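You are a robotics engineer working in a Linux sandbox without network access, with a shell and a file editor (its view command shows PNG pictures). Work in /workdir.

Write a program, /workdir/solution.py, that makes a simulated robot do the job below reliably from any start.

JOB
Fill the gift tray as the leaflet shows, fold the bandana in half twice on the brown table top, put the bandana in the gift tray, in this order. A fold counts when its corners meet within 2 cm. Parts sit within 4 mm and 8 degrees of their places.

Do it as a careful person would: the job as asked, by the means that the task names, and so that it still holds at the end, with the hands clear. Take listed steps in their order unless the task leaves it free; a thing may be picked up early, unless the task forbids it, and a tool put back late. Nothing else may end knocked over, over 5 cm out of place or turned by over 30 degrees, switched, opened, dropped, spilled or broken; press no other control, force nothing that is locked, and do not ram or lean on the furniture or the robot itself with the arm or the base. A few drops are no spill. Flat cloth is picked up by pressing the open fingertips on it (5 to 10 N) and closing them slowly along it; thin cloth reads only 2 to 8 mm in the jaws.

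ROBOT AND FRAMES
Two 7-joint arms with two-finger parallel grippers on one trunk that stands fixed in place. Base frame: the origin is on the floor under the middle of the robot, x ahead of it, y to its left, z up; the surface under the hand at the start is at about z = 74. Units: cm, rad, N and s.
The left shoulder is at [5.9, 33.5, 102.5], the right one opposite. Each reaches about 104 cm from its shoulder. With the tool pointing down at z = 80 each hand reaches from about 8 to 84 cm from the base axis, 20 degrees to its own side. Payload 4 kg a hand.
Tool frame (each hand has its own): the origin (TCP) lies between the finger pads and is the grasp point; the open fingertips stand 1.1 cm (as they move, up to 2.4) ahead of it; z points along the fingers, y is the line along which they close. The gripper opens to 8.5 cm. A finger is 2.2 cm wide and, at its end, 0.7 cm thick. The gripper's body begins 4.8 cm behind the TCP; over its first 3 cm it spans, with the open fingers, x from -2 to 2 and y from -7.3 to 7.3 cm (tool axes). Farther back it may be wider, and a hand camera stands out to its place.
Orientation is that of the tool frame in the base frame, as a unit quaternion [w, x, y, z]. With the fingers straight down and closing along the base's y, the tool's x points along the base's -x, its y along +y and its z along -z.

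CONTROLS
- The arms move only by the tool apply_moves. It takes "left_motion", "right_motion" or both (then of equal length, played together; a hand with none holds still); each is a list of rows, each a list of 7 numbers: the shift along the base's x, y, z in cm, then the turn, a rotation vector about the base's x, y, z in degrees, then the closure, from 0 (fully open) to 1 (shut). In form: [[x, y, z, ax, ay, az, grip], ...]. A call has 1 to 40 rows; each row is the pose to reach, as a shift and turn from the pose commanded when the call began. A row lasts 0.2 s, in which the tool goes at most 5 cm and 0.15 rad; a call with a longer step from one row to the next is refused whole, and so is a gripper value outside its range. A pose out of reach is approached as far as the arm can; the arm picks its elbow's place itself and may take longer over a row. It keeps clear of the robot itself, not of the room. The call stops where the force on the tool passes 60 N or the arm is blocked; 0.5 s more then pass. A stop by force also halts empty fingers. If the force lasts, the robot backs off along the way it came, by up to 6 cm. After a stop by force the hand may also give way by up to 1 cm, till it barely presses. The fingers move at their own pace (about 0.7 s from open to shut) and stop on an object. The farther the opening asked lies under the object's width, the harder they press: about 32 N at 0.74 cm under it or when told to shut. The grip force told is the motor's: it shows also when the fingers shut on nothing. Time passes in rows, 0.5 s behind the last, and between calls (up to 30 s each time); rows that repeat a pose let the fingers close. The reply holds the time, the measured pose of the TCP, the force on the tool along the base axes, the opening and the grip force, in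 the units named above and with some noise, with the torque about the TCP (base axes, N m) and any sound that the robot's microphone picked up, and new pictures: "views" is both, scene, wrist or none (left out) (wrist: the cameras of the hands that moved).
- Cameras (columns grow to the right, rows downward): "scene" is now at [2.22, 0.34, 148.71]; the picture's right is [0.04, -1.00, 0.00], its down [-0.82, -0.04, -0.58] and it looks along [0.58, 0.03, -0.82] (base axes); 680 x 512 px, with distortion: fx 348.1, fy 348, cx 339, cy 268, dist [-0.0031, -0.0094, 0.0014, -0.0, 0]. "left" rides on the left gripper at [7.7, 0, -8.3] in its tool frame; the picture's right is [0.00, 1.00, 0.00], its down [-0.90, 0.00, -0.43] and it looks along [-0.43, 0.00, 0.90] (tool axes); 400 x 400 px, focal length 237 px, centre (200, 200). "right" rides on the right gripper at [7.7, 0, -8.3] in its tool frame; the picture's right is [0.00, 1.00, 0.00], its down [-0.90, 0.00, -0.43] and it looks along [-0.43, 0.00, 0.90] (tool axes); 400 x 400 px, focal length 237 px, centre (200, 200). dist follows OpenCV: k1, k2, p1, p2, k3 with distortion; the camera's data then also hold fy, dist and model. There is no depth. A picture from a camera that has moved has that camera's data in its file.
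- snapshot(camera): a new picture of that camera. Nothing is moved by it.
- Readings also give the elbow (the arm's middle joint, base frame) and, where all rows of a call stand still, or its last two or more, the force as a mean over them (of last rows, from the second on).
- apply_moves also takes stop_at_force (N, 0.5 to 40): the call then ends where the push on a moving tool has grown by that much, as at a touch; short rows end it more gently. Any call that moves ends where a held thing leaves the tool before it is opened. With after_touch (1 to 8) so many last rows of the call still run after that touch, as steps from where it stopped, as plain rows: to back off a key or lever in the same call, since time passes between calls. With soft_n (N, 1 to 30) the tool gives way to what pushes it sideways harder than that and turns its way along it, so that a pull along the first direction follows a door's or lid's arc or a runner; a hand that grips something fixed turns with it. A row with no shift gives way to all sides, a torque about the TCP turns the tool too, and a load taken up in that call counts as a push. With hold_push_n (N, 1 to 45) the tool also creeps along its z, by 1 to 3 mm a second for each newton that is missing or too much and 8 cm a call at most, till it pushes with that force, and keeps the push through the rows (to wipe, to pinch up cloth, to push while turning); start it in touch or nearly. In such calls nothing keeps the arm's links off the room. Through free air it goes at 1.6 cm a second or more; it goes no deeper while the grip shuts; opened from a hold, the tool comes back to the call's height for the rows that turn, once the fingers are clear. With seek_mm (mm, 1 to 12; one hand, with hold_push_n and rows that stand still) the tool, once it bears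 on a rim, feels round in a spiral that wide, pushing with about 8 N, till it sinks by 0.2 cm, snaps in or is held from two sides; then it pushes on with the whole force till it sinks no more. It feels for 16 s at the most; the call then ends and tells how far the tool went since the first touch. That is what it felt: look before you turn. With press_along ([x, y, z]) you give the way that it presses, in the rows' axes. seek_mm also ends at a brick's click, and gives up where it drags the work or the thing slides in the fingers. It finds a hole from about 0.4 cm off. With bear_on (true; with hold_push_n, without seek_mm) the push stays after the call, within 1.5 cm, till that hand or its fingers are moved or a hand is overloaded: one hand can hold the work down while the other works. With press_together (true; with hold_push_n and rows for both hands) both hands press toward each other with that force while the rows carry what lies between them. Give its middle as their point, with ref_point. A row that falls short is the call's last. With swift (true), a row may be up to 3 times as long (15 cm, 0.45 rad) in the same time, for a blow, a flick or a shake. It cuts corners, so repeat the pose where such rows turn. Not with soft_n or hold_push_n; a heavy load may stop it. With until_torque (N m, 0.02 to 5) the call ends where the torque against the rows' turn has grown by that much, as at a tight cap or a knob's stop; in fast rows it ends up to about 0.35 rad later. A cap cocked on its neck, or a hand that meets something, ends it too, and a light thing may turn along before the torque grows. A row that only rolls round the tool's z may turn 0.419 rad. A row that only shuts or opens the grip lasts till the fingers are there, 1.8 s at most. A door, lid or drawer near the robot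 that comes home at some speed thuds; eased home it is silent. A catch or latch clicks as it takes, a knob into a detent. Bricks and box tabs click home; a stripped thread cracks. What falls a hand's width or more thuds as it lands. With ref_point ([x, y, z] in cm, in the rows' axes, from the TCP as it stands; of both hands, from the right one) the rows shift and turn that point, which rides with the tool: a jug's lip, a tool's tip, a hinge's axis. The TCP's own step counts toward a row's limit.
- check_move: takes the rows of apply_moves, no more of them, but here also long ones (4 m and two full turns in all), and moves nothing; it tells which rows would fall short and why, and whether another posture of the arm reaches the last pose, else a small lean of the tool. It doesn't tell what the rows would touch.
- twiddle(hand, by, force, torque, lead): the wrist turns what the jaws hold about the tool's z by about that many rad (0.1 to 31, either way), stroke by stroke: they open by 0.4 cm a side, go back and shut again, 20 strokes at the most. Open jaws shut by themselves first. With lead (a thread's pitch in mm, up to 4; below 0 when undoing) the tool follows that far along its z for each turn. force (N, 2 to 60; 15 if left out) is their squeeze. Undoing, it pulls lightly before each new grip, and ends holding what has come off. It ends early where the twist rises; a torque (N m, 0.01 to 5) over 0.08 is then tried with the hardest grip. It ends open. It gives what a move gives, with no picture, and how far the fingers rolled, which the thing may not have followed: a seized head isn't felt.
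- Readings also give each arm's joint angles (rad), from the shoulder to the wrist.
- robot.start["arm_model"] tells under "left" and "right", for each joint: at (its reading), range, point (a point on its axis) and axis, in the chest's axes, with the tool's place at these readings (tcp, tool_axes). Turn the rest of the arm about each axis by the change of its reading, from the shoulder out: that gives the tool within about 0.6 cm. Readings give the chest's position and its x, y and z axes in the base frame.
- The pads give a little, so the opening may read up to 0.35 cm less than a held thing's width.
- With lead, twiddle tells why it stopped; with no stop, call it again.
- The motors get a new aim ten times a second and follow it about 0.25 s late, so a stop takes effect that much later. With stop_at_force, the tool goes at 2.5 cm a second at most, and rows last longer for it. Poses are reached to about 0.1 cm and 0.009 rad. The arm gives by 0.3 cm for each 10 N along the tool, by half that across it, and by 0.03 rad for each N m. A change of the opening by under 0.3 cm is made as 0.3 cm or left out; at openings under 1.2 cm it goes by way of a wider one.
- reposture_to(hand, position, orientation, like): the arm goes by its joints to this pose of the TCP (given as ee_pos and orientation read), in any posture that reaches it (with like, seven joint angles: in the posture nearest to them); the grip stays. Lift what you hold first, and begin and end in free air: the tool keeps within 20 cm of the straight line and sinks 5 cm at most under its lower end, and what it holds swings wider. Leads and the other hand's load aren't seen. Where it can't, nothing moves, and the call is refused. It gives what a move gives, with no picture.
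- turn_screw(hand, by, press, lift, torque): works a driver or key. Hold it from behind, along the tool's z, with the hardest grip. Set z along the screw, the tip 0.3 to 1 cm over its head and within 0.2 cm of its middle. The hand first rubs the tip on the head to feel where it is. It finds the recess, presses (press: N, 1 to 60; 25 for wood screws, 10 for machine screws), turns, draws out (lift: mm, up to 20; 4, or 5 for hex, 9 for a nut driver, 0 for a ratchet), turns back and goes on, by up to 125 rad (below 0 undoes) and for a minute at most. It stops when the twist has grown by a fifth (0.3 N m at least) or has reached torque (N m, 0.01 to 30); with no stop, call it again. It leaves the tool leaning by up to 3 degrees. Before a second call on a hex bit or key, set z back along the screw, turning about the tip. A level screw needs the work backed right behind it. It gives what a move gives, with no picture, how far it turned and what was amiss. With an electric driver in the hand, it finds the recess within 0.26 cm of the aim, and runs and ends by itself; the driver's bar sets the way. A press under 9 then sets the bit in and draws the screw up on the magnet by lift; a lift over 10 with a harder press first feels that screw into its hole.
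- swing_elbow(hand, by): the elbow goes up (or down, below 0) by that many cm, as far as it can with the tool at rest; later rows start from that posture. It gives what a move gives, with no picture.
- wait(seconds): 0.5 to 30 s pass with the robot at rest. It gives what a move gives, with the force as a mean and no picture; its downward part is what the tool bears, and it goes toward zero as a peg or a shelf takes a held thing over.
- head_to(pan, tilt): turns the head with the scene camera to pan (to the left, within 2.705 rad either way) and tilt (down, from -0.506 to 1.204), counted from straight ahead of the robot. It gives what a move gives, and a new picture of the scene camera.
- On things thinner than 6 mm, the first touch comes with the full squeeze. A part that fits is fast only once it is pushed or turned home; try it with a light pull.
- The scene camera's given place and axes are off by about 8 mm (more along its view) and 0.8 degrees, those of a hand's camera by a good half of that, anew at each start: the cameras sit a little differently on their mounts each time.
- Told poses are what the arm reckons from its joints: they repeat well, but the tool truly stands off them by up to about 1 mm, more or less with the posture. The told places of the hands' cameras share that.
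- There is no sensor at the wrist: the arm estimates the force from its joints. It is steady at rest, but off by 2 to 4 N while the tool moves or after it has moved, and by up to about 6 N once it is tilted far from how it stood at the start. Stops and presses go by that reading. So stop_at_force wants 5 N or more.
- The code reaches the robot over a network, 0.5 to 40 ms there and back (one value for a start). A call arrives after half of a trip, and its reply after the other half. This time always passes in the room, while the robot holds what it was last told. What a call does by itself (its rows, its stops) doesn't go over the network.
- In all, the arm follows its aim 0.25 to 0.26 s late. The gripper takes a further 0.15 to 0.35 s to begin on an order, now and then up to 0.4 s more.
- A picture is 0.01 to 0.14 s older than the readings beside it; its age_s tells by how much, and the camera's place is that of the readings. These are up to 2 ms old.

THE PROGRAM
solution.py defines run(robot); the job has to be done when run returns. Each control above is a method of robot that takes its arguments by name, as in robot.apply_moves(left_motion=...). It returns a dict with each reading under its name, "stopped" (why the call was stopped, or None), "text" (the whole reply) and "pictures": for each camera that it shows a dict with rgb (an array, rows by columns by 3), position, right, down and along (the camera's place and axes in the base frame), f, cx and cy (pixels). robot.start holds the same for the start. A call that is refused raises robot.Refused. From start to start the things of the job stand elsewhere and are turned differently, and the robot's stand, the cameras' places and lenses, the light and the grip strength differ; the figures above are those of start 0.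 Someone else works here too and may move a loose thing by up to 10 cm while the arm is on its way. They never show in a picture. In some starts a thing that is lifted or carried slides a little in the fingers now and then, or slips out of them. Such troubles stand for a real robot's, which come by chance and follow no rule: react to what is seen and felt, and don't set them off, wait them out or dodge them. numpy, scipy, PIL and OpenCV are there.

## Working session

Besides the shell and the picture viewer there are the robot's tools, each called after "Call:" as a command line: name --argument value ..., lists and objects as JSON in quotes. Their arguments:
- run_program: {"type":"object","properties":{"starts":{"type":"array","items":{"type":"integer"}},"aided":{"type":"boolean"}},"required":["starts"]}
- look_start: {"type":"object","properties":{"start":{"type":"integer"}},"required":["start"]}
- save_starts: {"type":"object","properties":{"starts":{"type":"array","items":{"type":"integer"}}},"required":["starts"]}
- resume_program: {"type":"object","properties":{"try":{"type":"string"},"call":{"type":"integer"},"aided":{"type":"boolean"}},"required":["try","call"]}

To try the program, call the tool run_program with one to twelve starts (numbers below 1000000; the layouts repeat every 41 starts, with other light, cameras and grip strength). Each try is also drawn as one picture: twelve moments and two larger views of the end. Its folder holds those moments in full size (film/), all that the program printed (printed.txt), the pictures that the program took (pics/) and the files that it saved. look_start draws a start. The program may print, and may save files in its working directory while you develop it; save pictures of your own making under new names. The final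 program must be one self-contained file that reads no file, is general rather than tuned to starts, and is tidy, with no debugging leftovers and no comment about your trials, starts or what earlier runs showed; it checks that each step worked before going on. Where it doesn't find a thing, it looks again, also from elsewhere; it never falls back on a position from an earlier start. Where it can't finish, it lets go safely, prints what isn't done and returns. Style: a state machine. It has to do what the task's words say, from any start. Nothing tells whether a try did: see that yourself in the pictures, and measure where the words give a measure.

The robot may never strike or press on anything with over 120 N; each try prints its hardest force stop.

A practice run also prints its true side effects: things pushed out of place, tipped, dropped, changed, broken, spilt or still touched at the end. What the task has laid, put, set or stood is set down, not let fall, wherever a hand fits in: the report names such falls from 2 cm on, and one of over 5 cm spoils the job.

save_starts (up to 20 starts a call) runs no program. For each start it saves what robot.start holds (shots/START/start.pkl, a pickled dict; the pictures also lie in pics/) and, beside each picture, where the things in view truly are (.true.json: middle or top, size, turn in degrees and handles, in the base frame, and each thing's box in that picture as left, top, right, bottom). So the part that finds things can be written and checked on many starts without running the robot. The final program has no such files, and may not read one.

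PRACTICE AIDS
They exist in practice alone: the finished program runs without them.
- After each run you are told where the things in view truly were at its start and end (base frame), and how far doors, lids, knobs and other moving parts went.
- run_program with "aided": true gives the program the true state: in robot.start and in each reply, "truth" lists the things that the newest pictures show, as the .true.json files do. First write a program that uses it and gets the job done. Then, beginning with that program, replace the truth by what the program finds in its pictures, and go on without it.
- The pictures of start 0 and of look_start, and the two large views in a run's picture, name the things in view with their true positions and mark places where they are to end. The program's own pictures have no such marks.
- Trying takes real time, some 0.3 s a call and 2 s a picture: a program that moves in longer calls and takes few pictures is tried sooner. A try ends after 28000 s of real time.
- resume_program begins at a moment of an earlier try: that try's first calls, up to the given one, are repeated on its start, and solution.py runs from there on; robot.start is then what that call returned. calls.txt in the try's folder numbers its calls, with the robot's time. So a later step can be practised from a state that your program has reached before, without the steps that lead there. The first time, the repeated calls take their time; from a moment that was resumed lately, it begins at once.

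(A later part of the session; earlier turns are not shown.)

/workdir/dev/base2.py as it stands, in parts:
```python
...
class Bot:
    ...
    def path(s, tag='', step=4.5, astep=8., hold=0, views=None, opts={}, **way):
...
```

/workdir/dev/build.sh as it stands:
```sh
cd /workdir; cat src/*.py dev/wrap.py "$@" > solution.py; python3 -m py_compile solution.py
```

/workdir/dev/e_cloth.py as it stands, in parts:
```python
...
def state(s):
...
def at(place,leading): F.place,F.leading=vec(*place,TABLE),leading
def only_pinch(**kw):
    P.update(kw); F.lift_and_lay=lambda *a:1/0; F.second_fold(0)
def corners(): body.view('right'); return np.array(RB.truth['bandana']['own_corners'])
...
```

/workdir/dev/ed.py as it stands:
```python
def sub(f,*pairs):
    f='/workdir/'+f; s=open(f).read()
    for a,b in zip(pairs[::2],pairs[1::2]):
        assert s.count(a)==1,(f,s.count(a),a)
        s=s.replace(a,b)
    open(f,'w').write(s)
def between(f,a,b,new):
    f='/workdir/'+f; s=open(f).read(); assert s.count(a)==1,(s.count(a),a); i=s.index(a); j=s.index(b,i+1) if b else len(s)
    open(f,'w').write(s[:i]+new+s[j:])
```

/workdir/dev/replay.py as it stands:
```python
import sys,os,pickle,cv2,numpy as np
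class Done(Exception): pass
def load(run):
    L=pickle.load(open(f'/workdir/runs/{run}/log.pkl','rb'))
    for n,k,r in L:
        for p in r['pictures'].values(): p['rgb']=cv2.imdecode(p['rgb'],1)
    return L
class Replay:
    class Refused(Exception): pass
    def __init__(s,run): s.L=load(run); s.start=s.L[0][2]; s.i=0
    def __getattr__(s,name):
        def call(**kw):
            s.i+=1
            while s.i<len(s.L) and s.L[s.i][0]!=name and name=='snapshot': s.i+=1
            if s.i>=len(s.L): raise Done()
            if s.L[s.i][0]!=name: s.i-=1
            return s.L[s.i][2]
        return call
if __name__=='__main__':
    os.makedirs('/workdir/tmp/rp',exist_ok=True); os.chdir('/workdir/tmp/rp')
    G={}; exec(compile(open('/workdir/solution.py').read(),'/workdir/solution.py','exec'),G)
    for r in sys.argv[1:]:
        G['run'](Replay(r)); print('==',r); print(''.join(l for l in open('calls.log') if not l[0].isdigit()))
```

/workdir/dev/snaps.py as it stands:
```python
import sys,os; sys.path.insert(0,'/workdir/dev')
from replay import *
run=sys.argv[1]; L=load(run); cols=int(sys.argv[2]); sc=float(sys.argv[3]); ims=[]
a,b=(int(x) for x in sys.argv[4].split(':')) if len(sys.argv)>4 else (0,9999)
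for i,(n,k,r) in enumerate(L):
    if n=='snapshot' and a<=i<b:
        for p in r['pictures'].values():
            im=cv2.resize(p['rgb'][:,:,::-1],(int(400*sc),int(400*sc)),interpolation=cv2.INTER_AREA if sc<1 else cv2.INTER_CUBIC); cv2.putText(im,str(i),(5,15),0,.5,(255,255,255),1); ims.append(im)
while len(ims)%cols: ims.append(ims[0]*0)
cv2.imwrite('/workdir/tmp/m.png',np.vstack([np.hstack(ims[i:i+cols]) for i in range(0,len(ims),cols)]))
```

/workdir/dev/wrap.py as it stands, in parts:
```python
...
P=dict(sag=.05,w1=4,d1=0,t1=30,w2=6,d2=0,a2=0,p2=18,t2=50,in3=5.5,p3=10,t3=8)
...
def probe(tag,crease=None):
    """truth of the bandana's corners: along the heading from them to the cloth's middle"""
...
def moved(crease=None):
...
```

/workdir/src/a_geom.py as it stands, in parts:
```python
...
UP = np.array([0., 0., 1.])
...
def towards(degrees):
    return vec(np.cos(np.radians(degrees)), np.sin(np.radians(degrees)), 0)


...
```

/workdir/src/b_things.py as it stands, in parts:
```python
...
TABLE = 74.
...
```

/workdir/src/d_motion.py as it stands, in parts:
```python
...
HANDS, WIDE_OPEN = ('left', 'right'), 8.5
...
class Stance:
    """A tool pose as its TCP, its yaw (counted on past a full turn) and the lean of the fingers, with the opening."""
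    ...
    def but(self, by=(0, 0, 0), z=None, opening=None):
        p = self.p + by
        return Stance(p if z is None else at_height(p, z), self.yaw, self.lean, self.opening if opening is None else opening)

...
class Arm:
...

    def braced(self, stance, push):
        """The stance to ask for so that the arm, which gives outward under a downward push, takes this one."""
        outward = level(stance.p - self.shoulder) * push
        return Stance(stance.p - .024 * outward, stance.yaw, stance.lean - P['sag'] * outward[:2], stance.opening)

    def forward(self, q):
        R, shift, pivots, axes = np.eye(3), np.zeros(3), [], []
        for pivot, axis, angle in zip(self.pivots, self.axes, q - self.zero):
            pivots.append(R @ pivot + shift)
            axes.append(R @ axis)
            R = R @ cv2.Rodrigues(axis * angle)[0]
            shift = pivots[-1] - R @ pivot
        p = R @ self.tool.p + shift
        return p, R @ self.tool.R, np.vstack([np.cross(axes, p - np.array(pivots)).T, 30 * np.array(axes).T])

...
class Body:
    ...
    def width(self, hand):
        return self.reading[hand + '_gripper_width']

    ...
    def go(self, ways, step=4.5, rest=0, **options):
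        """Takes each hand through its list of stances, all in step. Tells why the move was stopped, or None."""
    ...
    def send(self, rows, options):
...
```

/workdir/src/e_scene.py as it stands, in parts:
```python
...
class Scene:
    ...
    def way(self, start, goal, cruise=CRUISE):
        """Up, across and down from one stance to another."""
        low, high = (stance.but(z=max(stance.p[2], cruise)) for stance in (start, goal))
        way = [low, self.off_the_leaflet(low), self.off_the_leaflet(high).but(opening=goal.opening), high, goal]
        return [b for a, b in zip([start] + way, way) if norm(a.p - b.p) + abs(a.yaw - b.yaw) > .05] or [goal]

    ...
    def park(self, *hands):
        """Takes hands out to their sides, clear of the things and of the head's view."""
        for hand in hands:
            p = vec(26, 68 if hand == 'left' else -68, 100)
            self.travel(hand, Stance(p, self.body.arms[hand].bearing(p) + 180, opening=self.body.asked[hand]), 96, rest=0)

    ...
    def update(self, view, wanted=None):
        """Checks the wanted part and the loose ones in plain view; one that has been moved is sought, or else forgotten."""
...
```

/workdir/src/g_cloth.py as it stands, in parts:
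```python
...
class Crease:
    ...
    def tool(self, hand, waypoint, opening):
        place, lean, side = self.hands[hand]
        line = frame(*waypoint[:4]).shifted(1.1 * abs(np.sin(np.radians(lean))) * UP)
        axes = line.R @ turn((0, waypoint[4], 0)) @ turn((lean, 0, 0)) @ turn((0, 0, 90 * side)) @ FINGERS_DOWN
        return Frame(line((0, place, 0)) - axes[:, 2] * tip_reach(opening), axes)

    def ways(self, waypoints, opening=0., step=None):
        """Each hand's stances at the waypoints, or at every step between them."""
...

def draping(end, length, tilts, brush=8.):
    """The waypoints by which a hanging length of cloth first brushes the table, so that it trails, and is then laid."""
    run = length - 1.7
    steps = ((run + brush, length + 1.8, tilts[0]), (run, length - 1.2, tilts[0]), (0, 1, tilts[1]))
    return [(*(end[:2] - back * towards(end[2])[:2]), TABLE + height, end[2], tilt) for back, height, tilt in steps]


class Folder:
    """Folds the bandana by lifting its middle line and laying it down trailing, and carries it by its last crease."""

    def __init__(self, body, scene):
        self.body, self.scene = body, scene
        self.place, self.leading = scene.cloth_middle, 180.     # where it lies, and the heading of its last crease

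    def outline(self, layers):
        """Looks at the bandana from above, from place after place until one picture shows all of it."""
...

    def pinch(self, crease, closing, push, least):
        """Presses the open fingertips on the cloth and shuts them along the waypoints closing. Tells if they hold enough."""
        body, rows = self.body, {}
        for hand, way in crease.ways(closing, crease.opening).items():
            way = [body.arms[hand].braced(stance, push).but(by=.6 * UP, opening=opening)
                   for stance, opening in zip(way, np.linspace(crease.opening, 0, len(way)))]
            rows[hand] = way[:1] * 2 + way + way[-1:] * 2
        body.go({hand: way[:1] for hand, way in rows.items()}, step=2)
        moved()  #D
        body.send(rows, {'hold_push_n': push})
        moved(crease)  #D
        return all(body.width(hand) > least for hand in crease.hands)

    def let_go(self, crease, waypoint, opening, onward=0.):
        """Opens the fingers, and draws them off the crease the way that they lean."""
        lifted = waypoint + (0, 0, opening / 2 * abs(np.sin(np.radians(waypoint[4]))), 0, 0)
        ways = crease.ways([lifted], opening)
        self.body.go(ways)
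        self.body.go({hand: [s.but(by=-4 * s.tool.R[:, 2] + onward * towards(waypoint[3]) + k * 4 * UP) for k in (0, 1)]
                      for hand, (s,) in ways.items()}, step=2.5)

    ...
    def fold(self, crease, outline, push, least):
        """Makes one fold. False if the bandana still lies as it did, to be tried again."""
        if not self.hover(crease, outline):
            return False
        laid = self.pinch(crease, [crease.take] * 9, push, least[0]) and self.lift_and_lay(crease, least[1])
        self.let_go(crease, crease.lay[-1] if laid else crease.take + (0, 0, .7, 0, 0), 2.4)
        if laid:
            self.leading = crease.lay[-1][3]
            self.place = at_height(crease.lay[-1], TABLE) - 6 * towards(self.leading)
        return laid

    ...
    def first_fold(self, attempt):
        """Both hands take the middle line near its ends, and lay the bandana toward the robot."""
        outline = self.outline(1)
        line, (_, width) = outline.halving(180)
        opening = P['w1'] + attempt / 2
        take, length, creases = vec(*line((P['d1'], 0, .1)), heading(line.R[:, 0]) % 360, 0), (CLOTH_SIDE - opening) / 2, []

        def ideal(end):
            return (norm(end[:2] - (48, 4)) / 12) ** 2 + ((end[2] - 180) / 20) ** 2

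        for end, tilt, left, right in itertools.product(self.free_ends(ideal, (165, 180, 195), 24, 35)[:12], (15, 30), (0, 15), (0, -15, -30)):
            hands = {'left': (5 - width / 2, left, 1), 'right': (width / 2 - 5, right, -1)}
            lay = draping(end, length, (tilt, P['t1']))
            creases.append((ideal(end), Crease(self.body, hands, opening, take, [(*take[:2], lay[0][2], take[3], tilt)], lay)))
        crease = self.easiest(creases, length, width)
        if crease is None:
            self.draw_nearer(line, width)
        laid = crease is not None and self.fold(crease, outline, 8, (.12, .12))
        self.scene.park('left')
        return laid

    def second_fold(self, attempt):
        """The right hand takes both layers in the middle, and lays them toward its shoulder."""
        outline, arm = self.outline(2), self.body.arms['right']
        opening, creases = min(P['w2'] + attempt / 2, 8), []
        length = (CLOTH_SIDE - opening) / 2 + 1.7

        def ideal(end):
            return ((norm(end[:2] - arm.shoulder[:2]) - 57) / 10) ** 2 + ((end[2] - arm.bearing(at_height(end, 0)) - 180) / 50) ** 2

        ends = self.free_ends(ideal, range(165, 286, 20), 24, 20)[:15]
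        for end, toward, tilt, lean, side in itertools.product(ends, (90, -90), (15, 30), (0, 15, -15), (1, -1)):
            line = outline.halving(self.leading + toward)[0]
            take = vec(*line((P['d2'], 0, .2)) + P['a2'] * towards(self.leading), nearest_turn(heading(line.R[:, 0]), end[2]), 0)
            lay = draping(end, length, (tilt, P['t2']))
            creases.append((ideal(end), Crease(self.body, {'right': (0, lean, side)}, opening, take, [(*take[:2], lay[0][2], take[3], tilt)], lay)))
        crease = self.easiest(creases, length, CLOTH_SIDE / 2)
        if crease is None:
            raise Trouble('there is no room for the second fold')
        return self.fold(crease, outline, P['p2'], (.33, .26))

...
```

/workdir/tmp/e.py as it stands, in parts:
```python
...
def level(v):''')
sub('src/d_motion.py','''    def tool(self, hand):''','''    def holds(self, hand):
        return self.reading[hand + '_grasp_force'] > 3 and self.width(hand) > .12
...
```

Call:
resume_program --try "046_start3" --call 221 --aided true

```text
start 3: the program ran to its end; ended at 505 s after 49 calls; force stops 0; side effects: bandana is still touched; picture: runs/048_start3/film.png
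truly, at the start (base frame, cm): gift tray middle [53.8, -55.0, 75.5], turned 113.0 degrees; divider bar middle [66.0, -17.8, 75.8], turned -89.0 degrees; velvet insert middle [73.2, -14.7, 77.3], turned 86.0 degrees; yellow miniature middle [43.3, -34.6, 76.5], turned -137.0 degrees; green miniature middle [50.1, -20.1, 76.5], turned -103.0 degrees; blue miniature middle [50.8, -27.3, 76.5], turned -113.0 degrees; pink miniature middle [54.1, -16.8, 76.5], turned 137.0 degrees; hand cream pot middle [56.7, -23.3, 75.6], turned 67.0 degrees; gold scarf ring middle [56.0, -31.5, 74.7], turned -102.0 degrees; silver scarf ring middle [60.9, -17.7, 74.7], turned 17.0 degrees; bandana middle [53.4, 17.0, 74.2], its own corners [[33.7, 28.6, 74.2], [41.2, -2.3, 74.1], [73.1, 4.5, 74.3], [65.8, 36.7, 74.1]], 94% lying open; brown table top top [70.5, -13.0, 74.0], turned -90.0 degrees; gift tray top [57.3, -53.5, 74.4], turned 113.0 degrees
truly, at the end (base frame, cm): gift tray middle [53.5, -55.5, 75.5], turned 113.0 degrees; divider bar middle [47.3, -58.1, 76.2], turned -67.0 degrees; velvet insert middle [43.5, -59.6, 77.7], turned 113.0 degrees; yellow miniature middle [46.6, -67.2, 79.1], turned 113.0 degrees; green miniature middle [45.4, -64.3, 79.1], turned 112.0 degrees; blue miniature middle [44.3, -61.5, 79.1], turned 113.0 degrees; pink miniature middle [43.1, -58.5, 79.1], turned 113.0 degrees; bandana middle [59.8, 2.5, 74.4], its own corners [[71.0, 15.7, 74.1], [63.2, -14.0, 74.2], [63.3, -14.0, 74.5], [71.9, 14.3, 74.1]], 45% lying open; brown table top top [70.5, -13.0, 74.0], turned -90.0 degrees
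ok
! job state(3); [cyc(*x) for x in ((18,),(30,),(8,),(18,2),(18,20),(18,8,6,11),(18,8,6,4))]
! (18, 8, 6, 7.7, 0) F6 14 0.6 in 2.1 2.3 2.6 2.1 rest 0.2 -0.3 0.1 0.3
! (30, 8, 6, 7.7, 0) F10 20 0.68 in 2.3 2.4 2.5 2.3 rest 1.3 0.5 0.7 1.2
! (8, 8, 6, 7.7, 0) F5 8 0.68 in 1.9 1.6 1.6 2.2 rest -0.5 -1.3 -1.3 -0.3
! (18, 2, 6, 7.7, 0) F7 13 0.36 in 2.1 2.4 2.5 2.8 rest -0.5 0.5 0.6 0.4
! (18, 20, 6, 7.7, 0) F8 13 0.44 in 2.2 2.5 2.5 2.3 rest -0.2 0.0 0.0 -0.2
! (18, 8, 6, 11, 0) F8 15 0.65 in 1.6 1.8 1.8 1.6 rest 0.6 0.2 0.2 0.5
! (18, 8, 6, 4, 0) F8 13 0.31 in 5.9 1.1 1.1 6.0 rest 5.5 -1.1 -1.2 5.6
```

```bash
cd /workdir; python3 - <<'E'
import sys; sys.path.insert(0,'dev')
from ed import *
between('src/g_cloth.py','    def pinch(','    def let_go(','''    def pinch(self, crease, closing, push, least):
        """Presses the open fingertips on the cloth and shuts them along the waypoints closing. Tells if they hold enough."""
        body, rows = self.body, {hand: [] for hand in crease.hands}
        body.go(crease.ways([closing[0] + (0, 0, .8, 0, 0)], crease.opening), step=2)
        moved()  #D
        for waypoint, opening in zip(closing, np.linspace(crease.opening, 0, len(closing))):
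            for hand, (stance,) in crease.ways([waypoint], opening).items():
                rows[hand].append(body.arms[hand].braced(stance, push))
        body.send({hand: way[:1] * 3 for hand, way in rows.items()}, {})
        force = [body.reading[hand + '_force'][2] for hand in rows]  #D
        body.send({hand: way[1:] + way[-1:] * 2 for hand, way in rows.items()}, {})
        print('  force', force, [body.reading[hand + '_force'][2] for hand in rows])  #D
        moved(crease)  #D
        return all(body.width(hand) > least for hand in crease.hands)

''')
between('src/d_motion.py','    def braced(','    def forward(','''    def braced(self, stance, push):
        """The stance to ask for so that the arm, which gives up and outward, takes this one under a downward push."""
        outward = level(stance.p - self.shoulder) * push
        return Stance(stance.p - .024 * outward - .045 * push * UP, stance.yaw, stance.lean - .05 * outward[:2], stance.opening)

''')
sub('dev/wrap.py',"p2=18","p2=12")
E
sh dev/build.sh dev/e_cloth.py; echo 'state(3); at((58,4),180); cloth(1,2)' > tmp/queue.txt
```

```text
(no output)
```

Call:
resume_program --try "046_start3" --call 221 --aided true

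```text
start 3: the program ran to its end; ended at 437 s after 27 calls; force stops 0; side effects: none; picture: runs/049_start3/film.png
truly, at the start (base frame, cm): gift tray middle [53.8, -55.0, 75.5], turned 113.0 degrees; divider bar middle [66.0, -17.8, 75.8], turned -89.0 degrees; velvet insert middle [73.2, -14.7, 77.3], turned 86.0 degrees; yellow miniature middle [43.3, -34.6, 76.5], turned -137.0 degrees; green miniature middle [50.1, -20.1, 76.5], turned -103.0 degrees; blue miniature middle [50.8, -27.3, 76.5], turned -113.0 degrees; pink miniature middle [54.1, -16.8, 76.5], turned 137.0 degrees; hand cream pot middle [56.7, -23.3, 75.6], turned 67.0 degrees; gold scarf ring middle [56.0, -31.5, 74.7], turned -102.0 degrees; silver scarf ring middle [60.9, -17.7, 74.7], turned 17.0 degrees; bandana middle [53.4, 17.0, 74.2], its own corners [[33.7, 28.6, 74.2], [41.2, -2.3, 74.1], [73.1, 4.5, 74.3], [65.8, 36.7, 74.1]], 94% lying open; brown table top top [70.5, -13.0, 74.0], turned -90.0 degrees; gift tray top [57.3, -53.5, 74.4], turned 113.0 degrees
truly, at the end (base frame, cm): gift tray middle [53.5, -55.5, 75.5], turned 113.0 degrees; divider bar middle [47.3, -58.1, 76.2], turned -67.0 degrees; velvet insert middle [43.5, -59.6, 77.7], turned 113.0 degrees; pink miniature middle [43.1, -58.5, 79.1], turned 113.0 degrees; hand cream pot middle [41.6, -55.2, 78.2], turned 121.0 degrees; gold scarf ring middle [40.3, -51.9, 78.9], turned -102.0 degrees; silver scarf ring middle [40.3, -52.0, 80.4], turned 15.0 degrees; bandana middle [57.7, 2.7, 74.5], its own corners [[69.5, 5.4, 74.1], [67.9, 1.3, 74.4], [66.6, 2.3, 74.2], [68.9, 2.4, 75.2]], 28% lying open; brown table top top [70.5, -13.0, 74.0], turned -90.0 degrees; gift tray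 top [57.0, -54.0, 74.4], turned 113.0 degrees
ok
! job state(3); at((58,4),180); cloth(1,2)
! pinch at -17.2 15.9 16.5 -16.9 in 1.6 2.0 2.6 2.8 tilt 0.23 w 0.31
! again
! pinch at -16.0 15.4 15.5 -14.5 in 2.0 2.8 3.0 2.4 tilt 0.11 w 0.65
! hang 4.5 x 1.5 -0.3 -2.5 1.5 y 1.2 -0.8 -0.1 -0.1 z -1.5 0.5 0.0 0.8 top 94.3 0.31
! second_fold 4.4 x 1.3 -0.3 -1.6 0.7 y 2.6 -1.6 -0.6 -0.5 z -0.4 -0.1 -0.3 0.7 top 77.0
```

```bash
cd /workdir; cat runs/049_start3/calls.log | cut -c1-170; python3 dev/snaps.py 049_start3 4 1
```

```text
! job state(3); at((58,4),180); cloth(1,2)
1 apply t397.1 r6  r[15] [57.98  4.01 98.  ] F[-1.0, 0.7, 0.5] w2.39 g0.1 q[-0.1  1.6 -0.7] 
2 snaps t0.0 r6 camera=right 
  outline True 550 [ 49.55 -12.04  65.84 -13.04  66.04  20.52  49.47  20.37]
  crease 0.8 {'right': (0, 0, -1)} [ 57.72   3.95  74.2  268.52   0.  ] [ 69.2  15.2  91.  225.   30. ] [ 54.   0.  75. 225.  50.]
3 apply t399.3 r10  r[5] [57.8   3.93 81.15] F[-1.1, 0.9, 1.5] w6.01 g0.0 q[-0.1  1.1 -0.7] 
4 snaps t0.0 r11 camera=right 
  unmoved 2951 0.9114996611322083 0.05319728
5 apply t400.6 r14  r[3] [57.65  3.99 76.94] F[-1.2, 0.9, 0.6] w6.01 g0.1 q[-0.1  1.  -0.7] 
6 snaps t0.0 r15 camera=right 
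7 apply t401.8 r20  r[3] [57.66  3.91 76.06] F[-1.7, 0.6, 9.4] w6.08 g2.6 q[-0.1  1.1 -0.7] 
8 apply t406.1 r42  r[10] [57.62  3.82 76.59] F[-0.8, 0.6, 13.8] w0.31 g37.5 q[-0.1  1.  -0.7] 
  force [9.4] [13.8]
9 snaps t0.0 r43 camera=right 
! pinch at -17.2 15.9 16.5 -16.9 in 1.6 2.0 2.6 2.8 tilt 0.23 w 0.31
10 apply t407.5 r51  r[1] [57.51  3.75 76.6 ] F[0.0, 0.5, 5.2] w2.39 g0.1 q[-0.1  1.1 -0.7] 
11 apply t408.8 r55  r[4] [57.59  3.96 84.96] F[0.1, 0.9, -0.4] w2.39 g0.0 q[-0.1  1.2 -0.7] 
! again
12 apply t410.4 r57  r[5] [57.76  3.91 98.05] F[-2.1, 1.3, 0.2] w2.39 g0.0 q[-0.1  1.6 -0.7] 
13 snaps t0.0 r58 camera=right 
  outline True 505 [ 49.2   18.91  49.65 -11.29  65.9  -11.49  66.11  19.9 ]
  crease 0.8 {'right': (0, 0, -1)} [ 57.71   4.01  74.2  271.36   0.  ] [ 69.03  15.03  90.75 225.    30.  ] [ 54.   0.  75. 225.  50.]
14 apply t412.8 r62  r[5] [57.75  4.05 81.02] F[-0.8, 0.3, 0.4] w6.55 g0.0 q[-0.1  1.1 -0.7] 
15 snaps t0.0 r63 camera=right 
  unmoved 2990 0.9220436155203561 0.053631376
16 apply t414.1 r65  r[3] [57.69  4.04 76.64] F[-1.6, -0.4, 1.1] w6.55 g0.0 q[-0.1  1.1 -0.7] 
17 snaps t0.0 r66 camera=right 
18 apply t416.1 r74  r[3] [57.63  3.85 76.  ] F[-0.5, 0.7, 8.3] w6.29 g2.4 q[-0.1  1.  -0.7] 
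19 apply t423.9 r107  r[10] [57.6   3.98 76.61] F[-0.6, -0.4, 12.9] w0.65 g4.9 q[-0.1  1.  -0.7] 
  force [8.3] [12.9]
20 snaps t0.0 r108 camera=right 
! pinch at -16.0 15.4 15.5 -14.5 in 2.0 2.8 3.0 2.4 tilt 0.11 w 0.65
21 apply t425.3 r115  r[4] [57.5   3.53 79.16] F[-1.5, 1.5, -0.8] w0.31 g37.9 q[-0.2  1.  -0.6] 
  low [0.31]
22 apply t429.9 r140  r[20] [68.06 14.26 92.86] F[-1.5, 0.1, -0.8] w0.31 g37.3 q[ 0.   0.8 -1.3] 
23 snaps t0.0 r142 camera=scene 
! hang 4.5 x 1.5 -0.3 -2.5 1.5 y 1.2 -0.8 -0.1 -0.1 z -1.5 0.5 0.0 0.8 top 94.3 0.31
24 apply t434.3 r171  r[19] [52.72 -1.38 76.56] F[-0.9, -0.7, 0.5] w0.31 g37.6 q[-0.4 -0.8 -1.1] 
25 apply t435.5 r177  r[1] [52.7  -1.34 77.48] F[-0.9, 0.1, -1.1] w2.39 g0.0 q[-0.4 -0.8 -1.1] 
26 apply t436.9 r182  r[4] [50.46 -3.45 84.06] F[-1.2, -0.3, -0.5] w2.39 g0.0 q[-0.5 -0.7 -1.1] 
27 snaps t0.0 r184 camera=right 
! second_fold 4.4 x 1.3 -0.3 -1.6 0.7 y 2.6 -1.6 -0.6 -0.5 z -0.4 -0.1 -0.3 0.7 top 77.0
```

View /workdir/tmp/m.png

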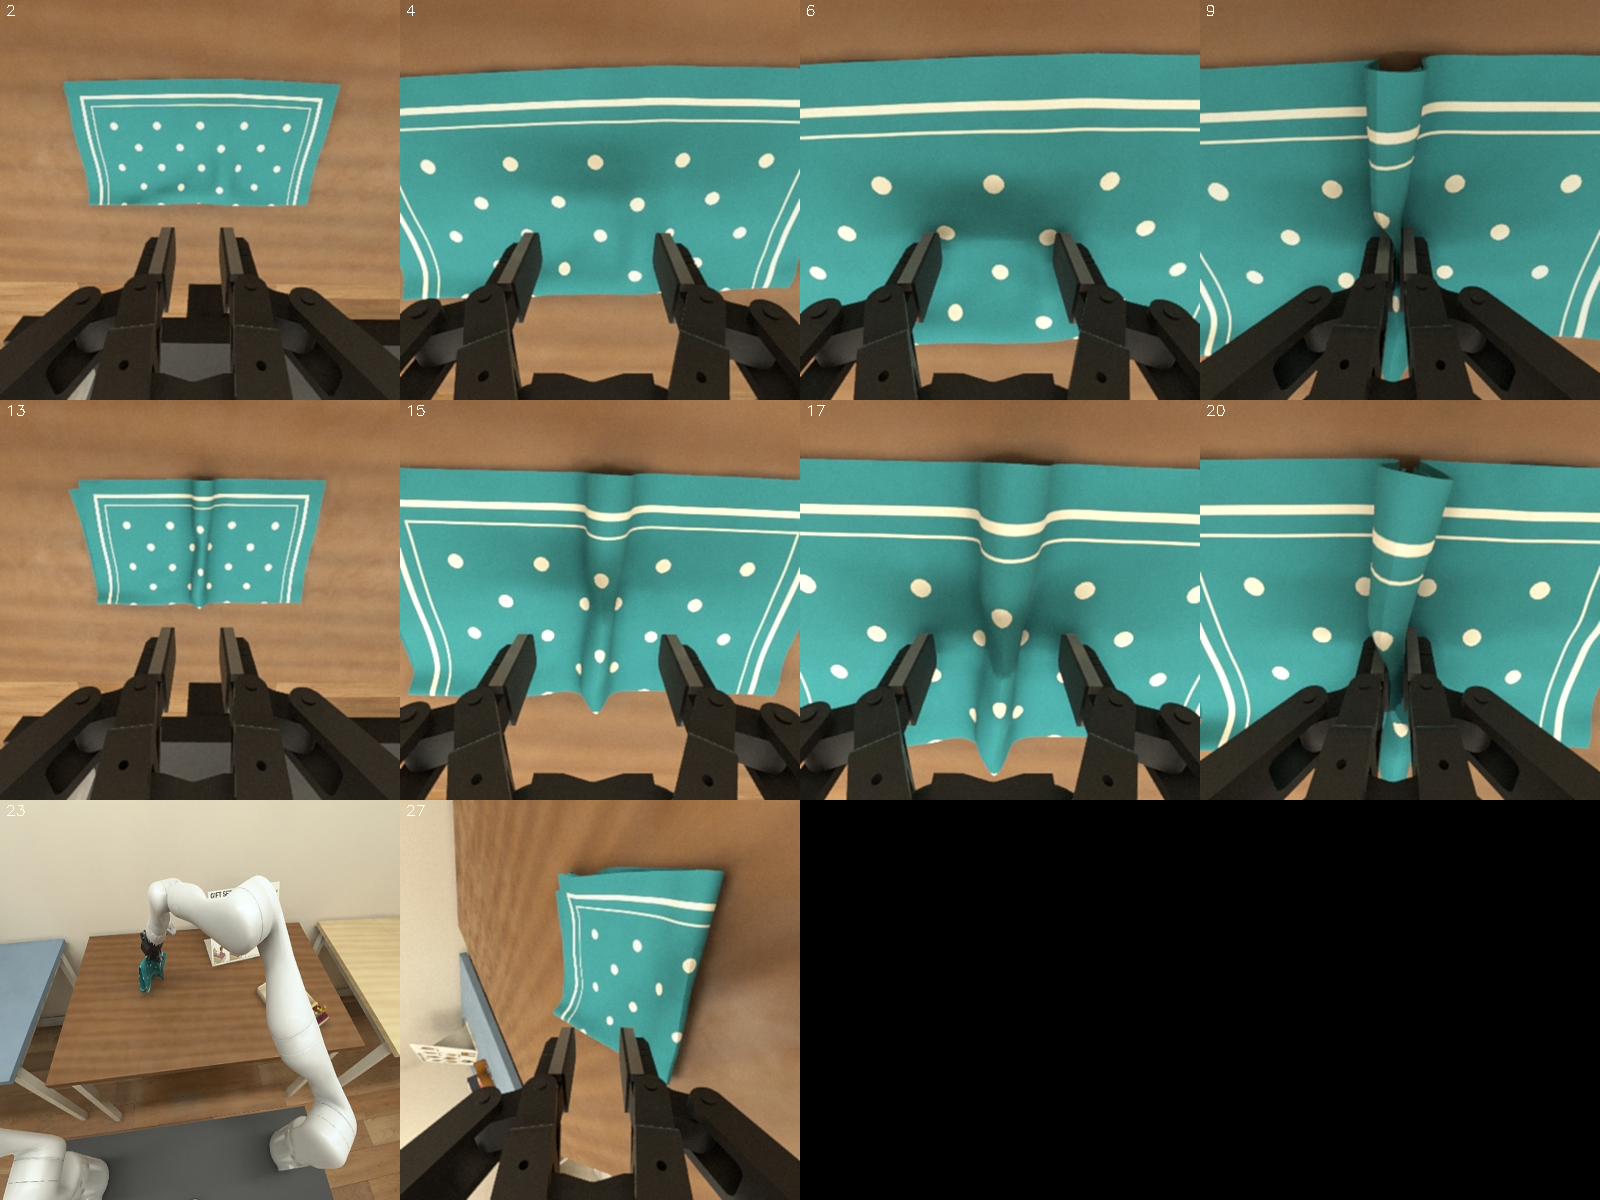

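```bash
cd /workdir; cat runs/048_start3/calls.log | cut -c1-150 | grep -v snaps; python3 dev/snaps.py 048_start3 6 .65
```

```text
! job state(3); [cyc(*x) for x in ((18,),(30,),(8,),(18,2),(18,20),(18,8,6,11),(18,8,6,4))]
2 apply t397.0 r7  r[13] [58.2   4.18 77.13] F[-1.2, 0.0, 0.4] w6.08 g0.1 q[-0.3  1.1 -0.8] 
3 apply t398.2 r11  r[3] [57.99  4.03 76.04] F[1.0, 0.4, 6.1] w6.11 g1.9 q[-0.3  1.1 -0.8] 
4 apply t407.3 r56  r[10] [57.89  4.07 76.6 ] F[-1.4, 1.4, 14.1] w0.6 g4.4 q[-0.4  1.1 -0.8] 
6 apply t411.8 r76  r[9] [57.96  3.82 76.02] F[-1.7, 1.1, 1.1] w6.53 g0.5 q[-0.3  1.1 -0.8] 
! (18, 8, 6, 7.7, 0) F6 14 0.6 in 2.1 2.3 2.6 2.1 rest 0.2 -0.3 0.1 0.3
9 apply t413.2 r82  r[1] [57.77  3.83 77.07] F[-0.5, 1.0, 0.5] w6.01 g0.0 q[-0.4  1.1 -0.8] 
10 apply t414.4 r85  r[3] [57.54  3.67 76.03] F[1.5, 2.0, 9.7] w6.08 g2.2 q[-0.3  1.1 -0.8] 
11 apply t423.9 r119  r[10] [57.33  3.7  76.58] F[-1.6, 3.4, 20.0] w0.68 g8.1 q[-0.3  1.1 -0.8] 
13 apply t428.6 r140  r[9] [57.47  3.38 75.88] F[-0.8, 0.7, 8.4] w5.8 g2.3 q[-0.4  1.1 -0.8] 
! (30, 8, 6, 7.7, 0) F10 20 0.68 in 2.3 2.4 2.5 2.3 rest 1.3 0.5 0.7 1.2
16 apply t430.0 r146  r[1] [56.83  3.06 76.59] F[-1.3, 1.0, -0.7] w6.01 g0.1 q[-0.4  1.  -0.8] 
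17 apply t431.2 r149  r[3] [56.85  3.14 76.1 ] F[-0.3, -0.1, 5.4] w6.01 g1.3 q[-0.4  1.  -0.8] 
18 apply t439.6 r183  r[10] [56.76  3.15 76.7 ] F[-0.2, 0.7, 7.7] w0.68 g16.6 q[-0.4  1.1 -0.8] 
20 apply t442.4 r195  r[9] [56.8   3.04 76.49] F[-1.4, 0.4, 0.1] w6.53 g0.1 q[-0.4  1.  -0.8] 
! (8, 8, 6, 7.7, 0) F5 8 0.68 in 1.9 1.6 1.6 2.2 rest -0.5 -1.3 -1.3 -0.3
23 apply t443.8 r198  r[1] [57.13  2.64 77.06] F[-1.5, 0.2, -0.9] w6.03 g0.1 q[-0.4  1.  -0.8] 
24 apply t444.9 r201  r[3] [57.12  2.65 76.06] F[0.7, 1.3, 7.0] w6.08 g1.4 q[-0.4  1.  -0.8] 
25 apply t451.0 r220  r[4] [56.87  2.31 76.6 ] F[0.0, -2.1, 13.4] w0.36 g8.5 q[-0.4  1.1 -0.8] 
27 apply t459.3 r246  r[9] [56.79  2.68 76.  ] F[-1.4, 0.3, 0.6] w6.55 g0.1 q[-0.4  1.  -0.8] 
! (18, 2, 6, 7.7, 0) F7 13 0.36 in 2.1 2.4 2.5 2.8 rest -0.5 0.5 0.6 0.4
30 apply t460.7 r251  r[1] [57.    2.94 77.1 ] F[-0.2, 1.7, -0.5] w6.03 g0.1 q[-0.4  1.  -0.8] 
31 apply t461.8 r255  r[3] [56.81  2.79 76.06] F[1.1, 1.4, 7.9] w6.11 g1.8 q[-0.4  1.  -0.8] 
32 apply t471.9 r297  r[22] [56.65  2.79 76.61] F[-1.9, 0.9, 13.3] w0.44 g8.3 q[-0.4  1.  -0.7] 
34 apply t479.8 r332  r[9] [56.68  2.66 76.  ] F[-1.2, 0.6, 1.7] w6.55 g0.1 q[-0.4  1.  -0.8] 
! (18, 20, 6, 7.7, 0) F8 13 0.44 in 2.2 2.5 2.5 2.3 rest -0.2 0.0 0.0 -0.2
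37 apply t481.2 r338  r[1] [53.11  2.64 77.07] F[-0.3, 1.5, 0.7] w6.03 g0.2 q[-0.4  1.  -0.8] 
38 apply t482.3 r342  r[3] [53.09  2.6  76.06] F[1.6, 0.5, 7.9] w6.08 g1.8 q[-0.4  1.  -0.8] 
39 apply t490.1 r375  r[10] [52.77  2.55 76.6 ] F[0.1, 2.9, 14.6] w0.65 g8.4 q[-0.4  1.  -0.8] 
41 apply t493.3 r391  r[9] [52.88  2.32 75.9 ] F[-0.7, -1.0, 0.8] w6.32 g0.1 q[-0.4  1.  -0.8] 
! (18, 8, 6, 11, 0) F8 15 0.65 in 1.6 1.8 1.8 1.6 rest 0.6 0.2 0.2 0.5
44 apply t495.1 r399  r[2] [59.01  2.83 77.19] F[-1.3, 0.3, 1.0] w6.08 g0.1 q[-0.4  1.1 -0.7] 
45 apply t496.2 r403  r[3] [58.94  2.73 76.04] F[0.9, 2.2, 7.8] w6.11 g2.1 q[-0.4  1.1 -0.7] 
46 apply t500.9 r424  r[10] [58.84  2.6  76.59] F[-1.2, 0.1, 13.2] w0.31 g37.9 q[-0.4  1.1 -0.7] 
48 apply t504.6 r441  r[9] [58.72  2.69 75.95] F[-1.0, 0.8, 1.1] w6.32 g0.1 q[-0.4  1.1 -0.7] 
! (18, 8, 6, 4, 0) F8 13 0.31 in 5.9 1.1 1.1 6.0 rest 5.5 -1.1 -1.2 5.6
```

View /workdir/tmp/m.png

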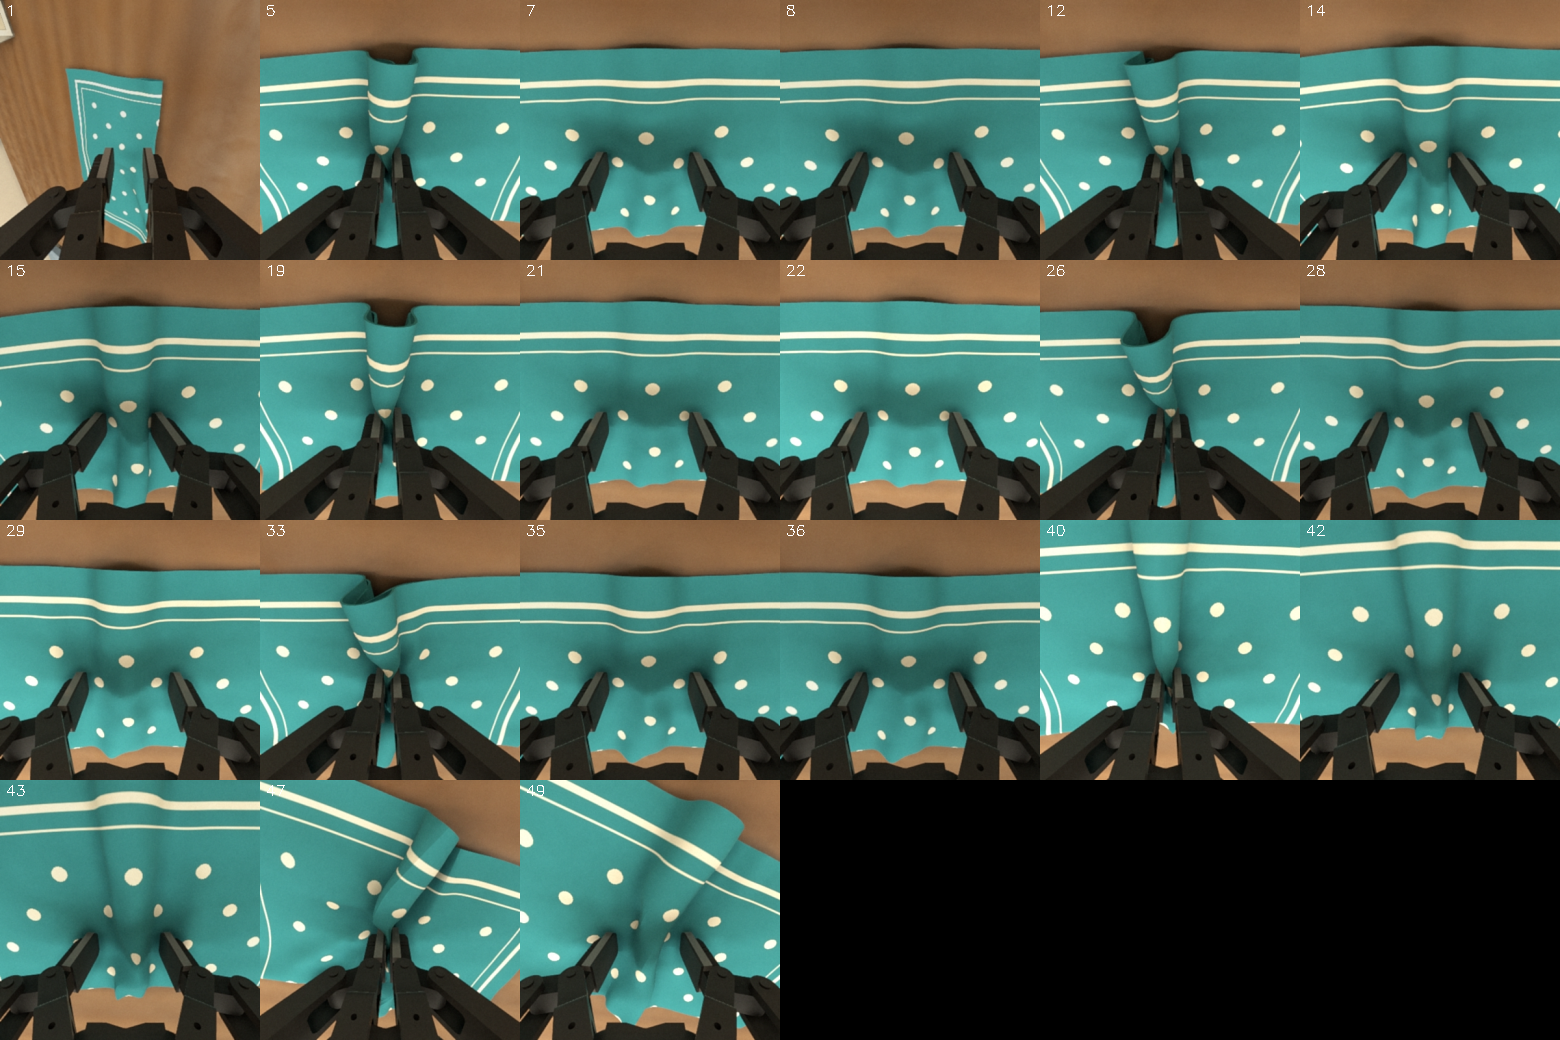

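```bash
cd /workdir; python3 - <<'E'
import sys; sys.path.insert(0,'dev')
from ed import *
between('src/g_cloth.py','def draping(','class Folder','''def draping(end, length, tilts, drag, brush=8.):
    """The waypoints by which a hanging length of cloth brushes the table, so that it trails, is laid and is drawn taut."""
    run = length - 1.7 + drag
    steps = ((run + brush, length + 1.8, tilts[0]), (run, length - 1.2, tilts[0]), (drag, 1, tilts[1]), (0, 1, tilts[1]))
    return [(*(end[:2] - back * towards(end[2])[:2]), TABLE + height, end[2], tilt) for back, height, tilt in steps]


''')
sub('src/g_cloth.py',"(tilt, P['t1']))","(tilt, P['t1']), P['g1'])","(tilt, P['t2']))","(tilt, P['t2']), P['g2'])","P['p2'], (.33, .26))","P['p2'], (.26, .26))")
sub('dev/wrap.py',"P=dict(","P=dict(g1=0,g2=4,")
E
cat >> dev/e_cloth.py <<'E'
def squeeze(s,spin=0):
    st={h:body.stance(h) for h in HANDS}; e=level(st['left'].p-st['right'].p)
    body.go({h:[Stance(x.p-e*k*s/2,x.yaw+k*spin,x.lean,0)] for (h,x),k in zip(st.items(),(1,-1))},step=.4); probe('squeezed')
    st={h:body.stance(h) for h in HANDS}
    body.go({h:[x.but(opening=2.4,by=.5*UP)] for h,x in st.items()}); body.go({h:[x.but(opening=2.4,by=-4*x.tool.R[:,2]+k*4*UP) for k in (0,1)] for h,x in st.items()},step=2.5); scene.park('left'); probe('fold1')
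E
sh dev/build.sh dev/e_cloth.py; echo 'state(3); squeeze(3); at((58,4),180); cloth(1,2)' > tmp/queue.txt
```

```text
(no output)
```

Call:
resume_program --try "046_start3" --call 217 --aided true

```text
start 3: the program ran to its end; ended at 425 s after 22 calls; force stops 0; side effects: none; picture: runs/050_start3/film.png
truly, at the start (base frame, cm): gift tray middle [53.8, -55.0, 75.5], turned 113.0 degrees; divider bar middle [66.0, -17.8, 75.8], turned -89.0 degrees; velvet insert middle [73.2, -14.7, 77.3], turned 86.0 degrees; yellow miniature middle [43.3, -34.6, 76.5], turned -137.0 degrees; green miniature middle [50.1, -20.1, 76.5], turned -103.0 degrees; blue miniature middle [50.8, -27.3, 76.5], turned -113.0 degrees; pink miniature middle [54.1, -16.8, 76.5], turned 137.0 degrees; hand cream pot middle [56.7, -23.3, 75.6], turned 67.0 degrees; gold scarf ring middle [56.0, -31.5, 74.7], turned -102.0 degrees; silver scarf ring middle [60.9, -17.7, 74.7], turned 17.0 degrees; bandana middle [53.4, 17.0, 74.2], its own corners [[33.7, 28.6, 74.2], [41.2, -2.3, 74.1], [73.1, 4.5, 74.3], [65.8, 36.7, 74.1]], 94% lying open; brown table top top [70.5, -13.0, 74.0], turned -90.0 degrees; gift tray top [57.3, -53.5, 74.4], turned 113.0 degrees
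truly, at the end (base frame, cm): gift tray middle [53.5, -55.5, 75.5], turned 113.0 degrees; divider bar middle [47.3, -58.1, 76.2], turned -67.0 degrees; velvet insert middle [43.5, -59.6, 77.7], turned 113.0 degrees; pink miniature middle [43.1, -58.5, 79.1], turned 113.0 degrees; hand cream pot middle [41.6, -55.2, 78.2], turned 121.0 degrees; gold scarf ring middle [40.3, -51.9, 78.9], turned -102.0 degrees; silver scarf ring middle [40.3, -52.0, 80.4], turned 15.0 degrees; bandana middle [58.9, 3.1, 75.2], its own corners [[70.3, 6.9, 74.1], [69.2, 4.5, 74.1], [68.2, 4.1, 74.1], [69.6, 5.1, 74.9]], 25% lying open; brown table top top [70.5, -13.0, 74.0], turned -90.0 degrees; gift tray top [57.0, -54.0, 74.4], turned 113.0 degrees
ok
! job state(3); squeeze(3); at((58,4),180); cloth(1,2)
! squeezed pairs 0.5(0.4 -0.3 0.2) 0.8(0.0 -0.7 0.3) top 77.6 0.21 0.21
! fold1 pairs 0.6(0.5 -0.3 0.2) 0.8(0.0 -0.7 0.3) top 77.3
! pinch at -17.2 16.0 16.7 -16.9 in 1.5 2.0 2.3 2.5 tilt 0.35 w 0.52
! hang 6.0 x 0.4 -0.4 -2.9 2.9 y 0.4 -0.4 -0.6 0.5 z -1.0 -0.2 0.0 1.2 top 93.5 0.29
! second_fold 3.5 x 1.0 -0.1 -1.1 0.3 y 1.8 -0.7 -1.1 -0.1 z -0.2 -0.2 -0.2 0.6 top 77.4
```

```bash
cd /workdir; python3 dev/snaps.py 050_start3 4 1
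```

```text
(no output)
```

View /workdir/tmp/m.png

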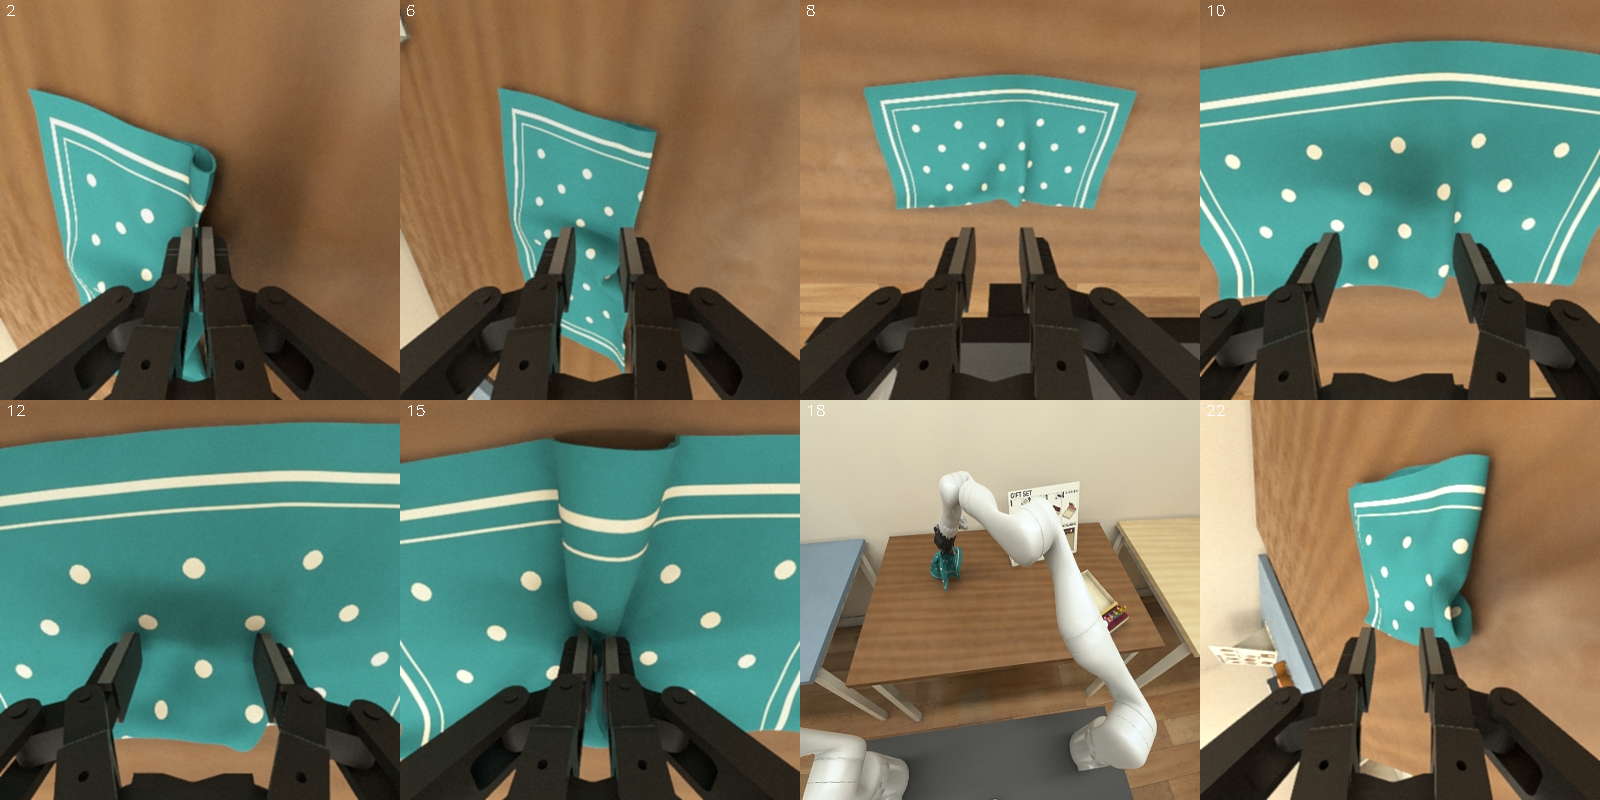

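```bash
cd /workdir; python3 - <<'E'
import sys; sys.path.insert(0,'dev')
from ed import *
sub('src/g_cloth.py',"way[:1] * 3 for","way[:1] * P['wait'] for","[crease.take] * 9","[crease.take] * P['n']","print('  force', force","print('! force', force")
sub('dev/wrap.py',"P=dict(","P=dict(wait=6,n=9,")
sub('dev/e_cloth.py',"P.update(kw); F.lift_and_lay=lambda *a:1/0; F.second_fold(0)","state(3); at((58,4),180); P.update(kw); F.lift_and_lay=F.let_go=lambda *a:1/0; F.second_fold(0)")
E
sh dev/build.sh dev/e_cloth.py; cat > tmp/queue.txt <<'E'
only_pinch(p2=35)
only_pinch(p2=35,n=20)
only_pinch(p2=12,n=20)
only_pinch(p2=20,n=2)
E
```

```text
(no output)
```

Call:
resume_program --try "046_start3" --call 221 --aided true

```text
start 3: the program ran to its end; ended at 407 s after 9 calls; force stops 0; side effects: bandana is still touched; picture: runs/051_start3/film.png
truly, at the start (base frame, cm): gift tray middle [53.8, -55.0, 75.5], turned 113.0 degrees; divider bar middle [66.0, -17.8, 75.8], turned -89.0 degrees; velvet insert middle [73.2, -14.7, 77.3], turned 86.0 degrees; yellow miniature middle [43.3, -34.6, 76.5], turned -137.0 degrees; green miniature middle [50.1, -20.1, 76.5], turned -103.0 degrees; blue miniature middle [50.8, -27.3, 76.5], turned -113.0 degrees; pink miniature middle [54.1, -16.8, 76.5], turned 137.0 degrees; hand cream pot middle [56.7, -23.3, 75.6], turned 67.0 degrees; gold scarf ring middle [56.0, -31.5, 74.7], turned -102.0 degrees; silver scarf ring middle [60.9, -17.7, 74.7], turned 17.0 degrees; bandana middle [53.4, 17.0, 74.2], its own corners [[33.7, 28.6, 74.2], [41.2, -2.3, 74.1], [73.1, 4.5, 74.3], [65.8, 36.7, 74.1]], 94% lying open; brown table top top [70.5, -13.0, 74.0], turned -90.0 degrees; gift tray top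 [57.3, -53.5, 74.4], turned 113.0 degrees
truly, at the end (base frame, cm): gift tray middle [53.5, -55.5, 75.5], turned 113.0 degrees; divider bar middle [47.3, -58.1, 76.2], turned -67.0 degrees; velvet insert middle [43.5, -59.6, 77.7], turned 113.0 degrees; yellow miniature middle [46.6, -67.2, 79.1], turned 113.0 degrees; green miniature middle [45.4, -64.3, 79.1], turned 112.0 degrees; blue miniature middle [44.3, -61.5, 79.1], turned 113.0 degrees; pink miniature middle [43.1, -58.5, 79.1], turned 113.0 degrees; bandana middle [58.4, 3.8, 74.5], its own corners [[65.9, 17.9, 74.1], [67.3, -9.3, 74.2], [67.6, -8.9, 74.5], [66.4, 17.5, 74.3]], 41% lying open; brown table top top [70.5, -13.0, 74.0], turned -90.0 degrees
ZeroDivisionError: division by zero
! job only_pinch(p2=35)
! force [19.6] [38.4]
! pinch at -17.2 16.0 16.6 -16.8 in 3.1 2.9 3.9 3.1 tilt 0.58 w 0.31
```

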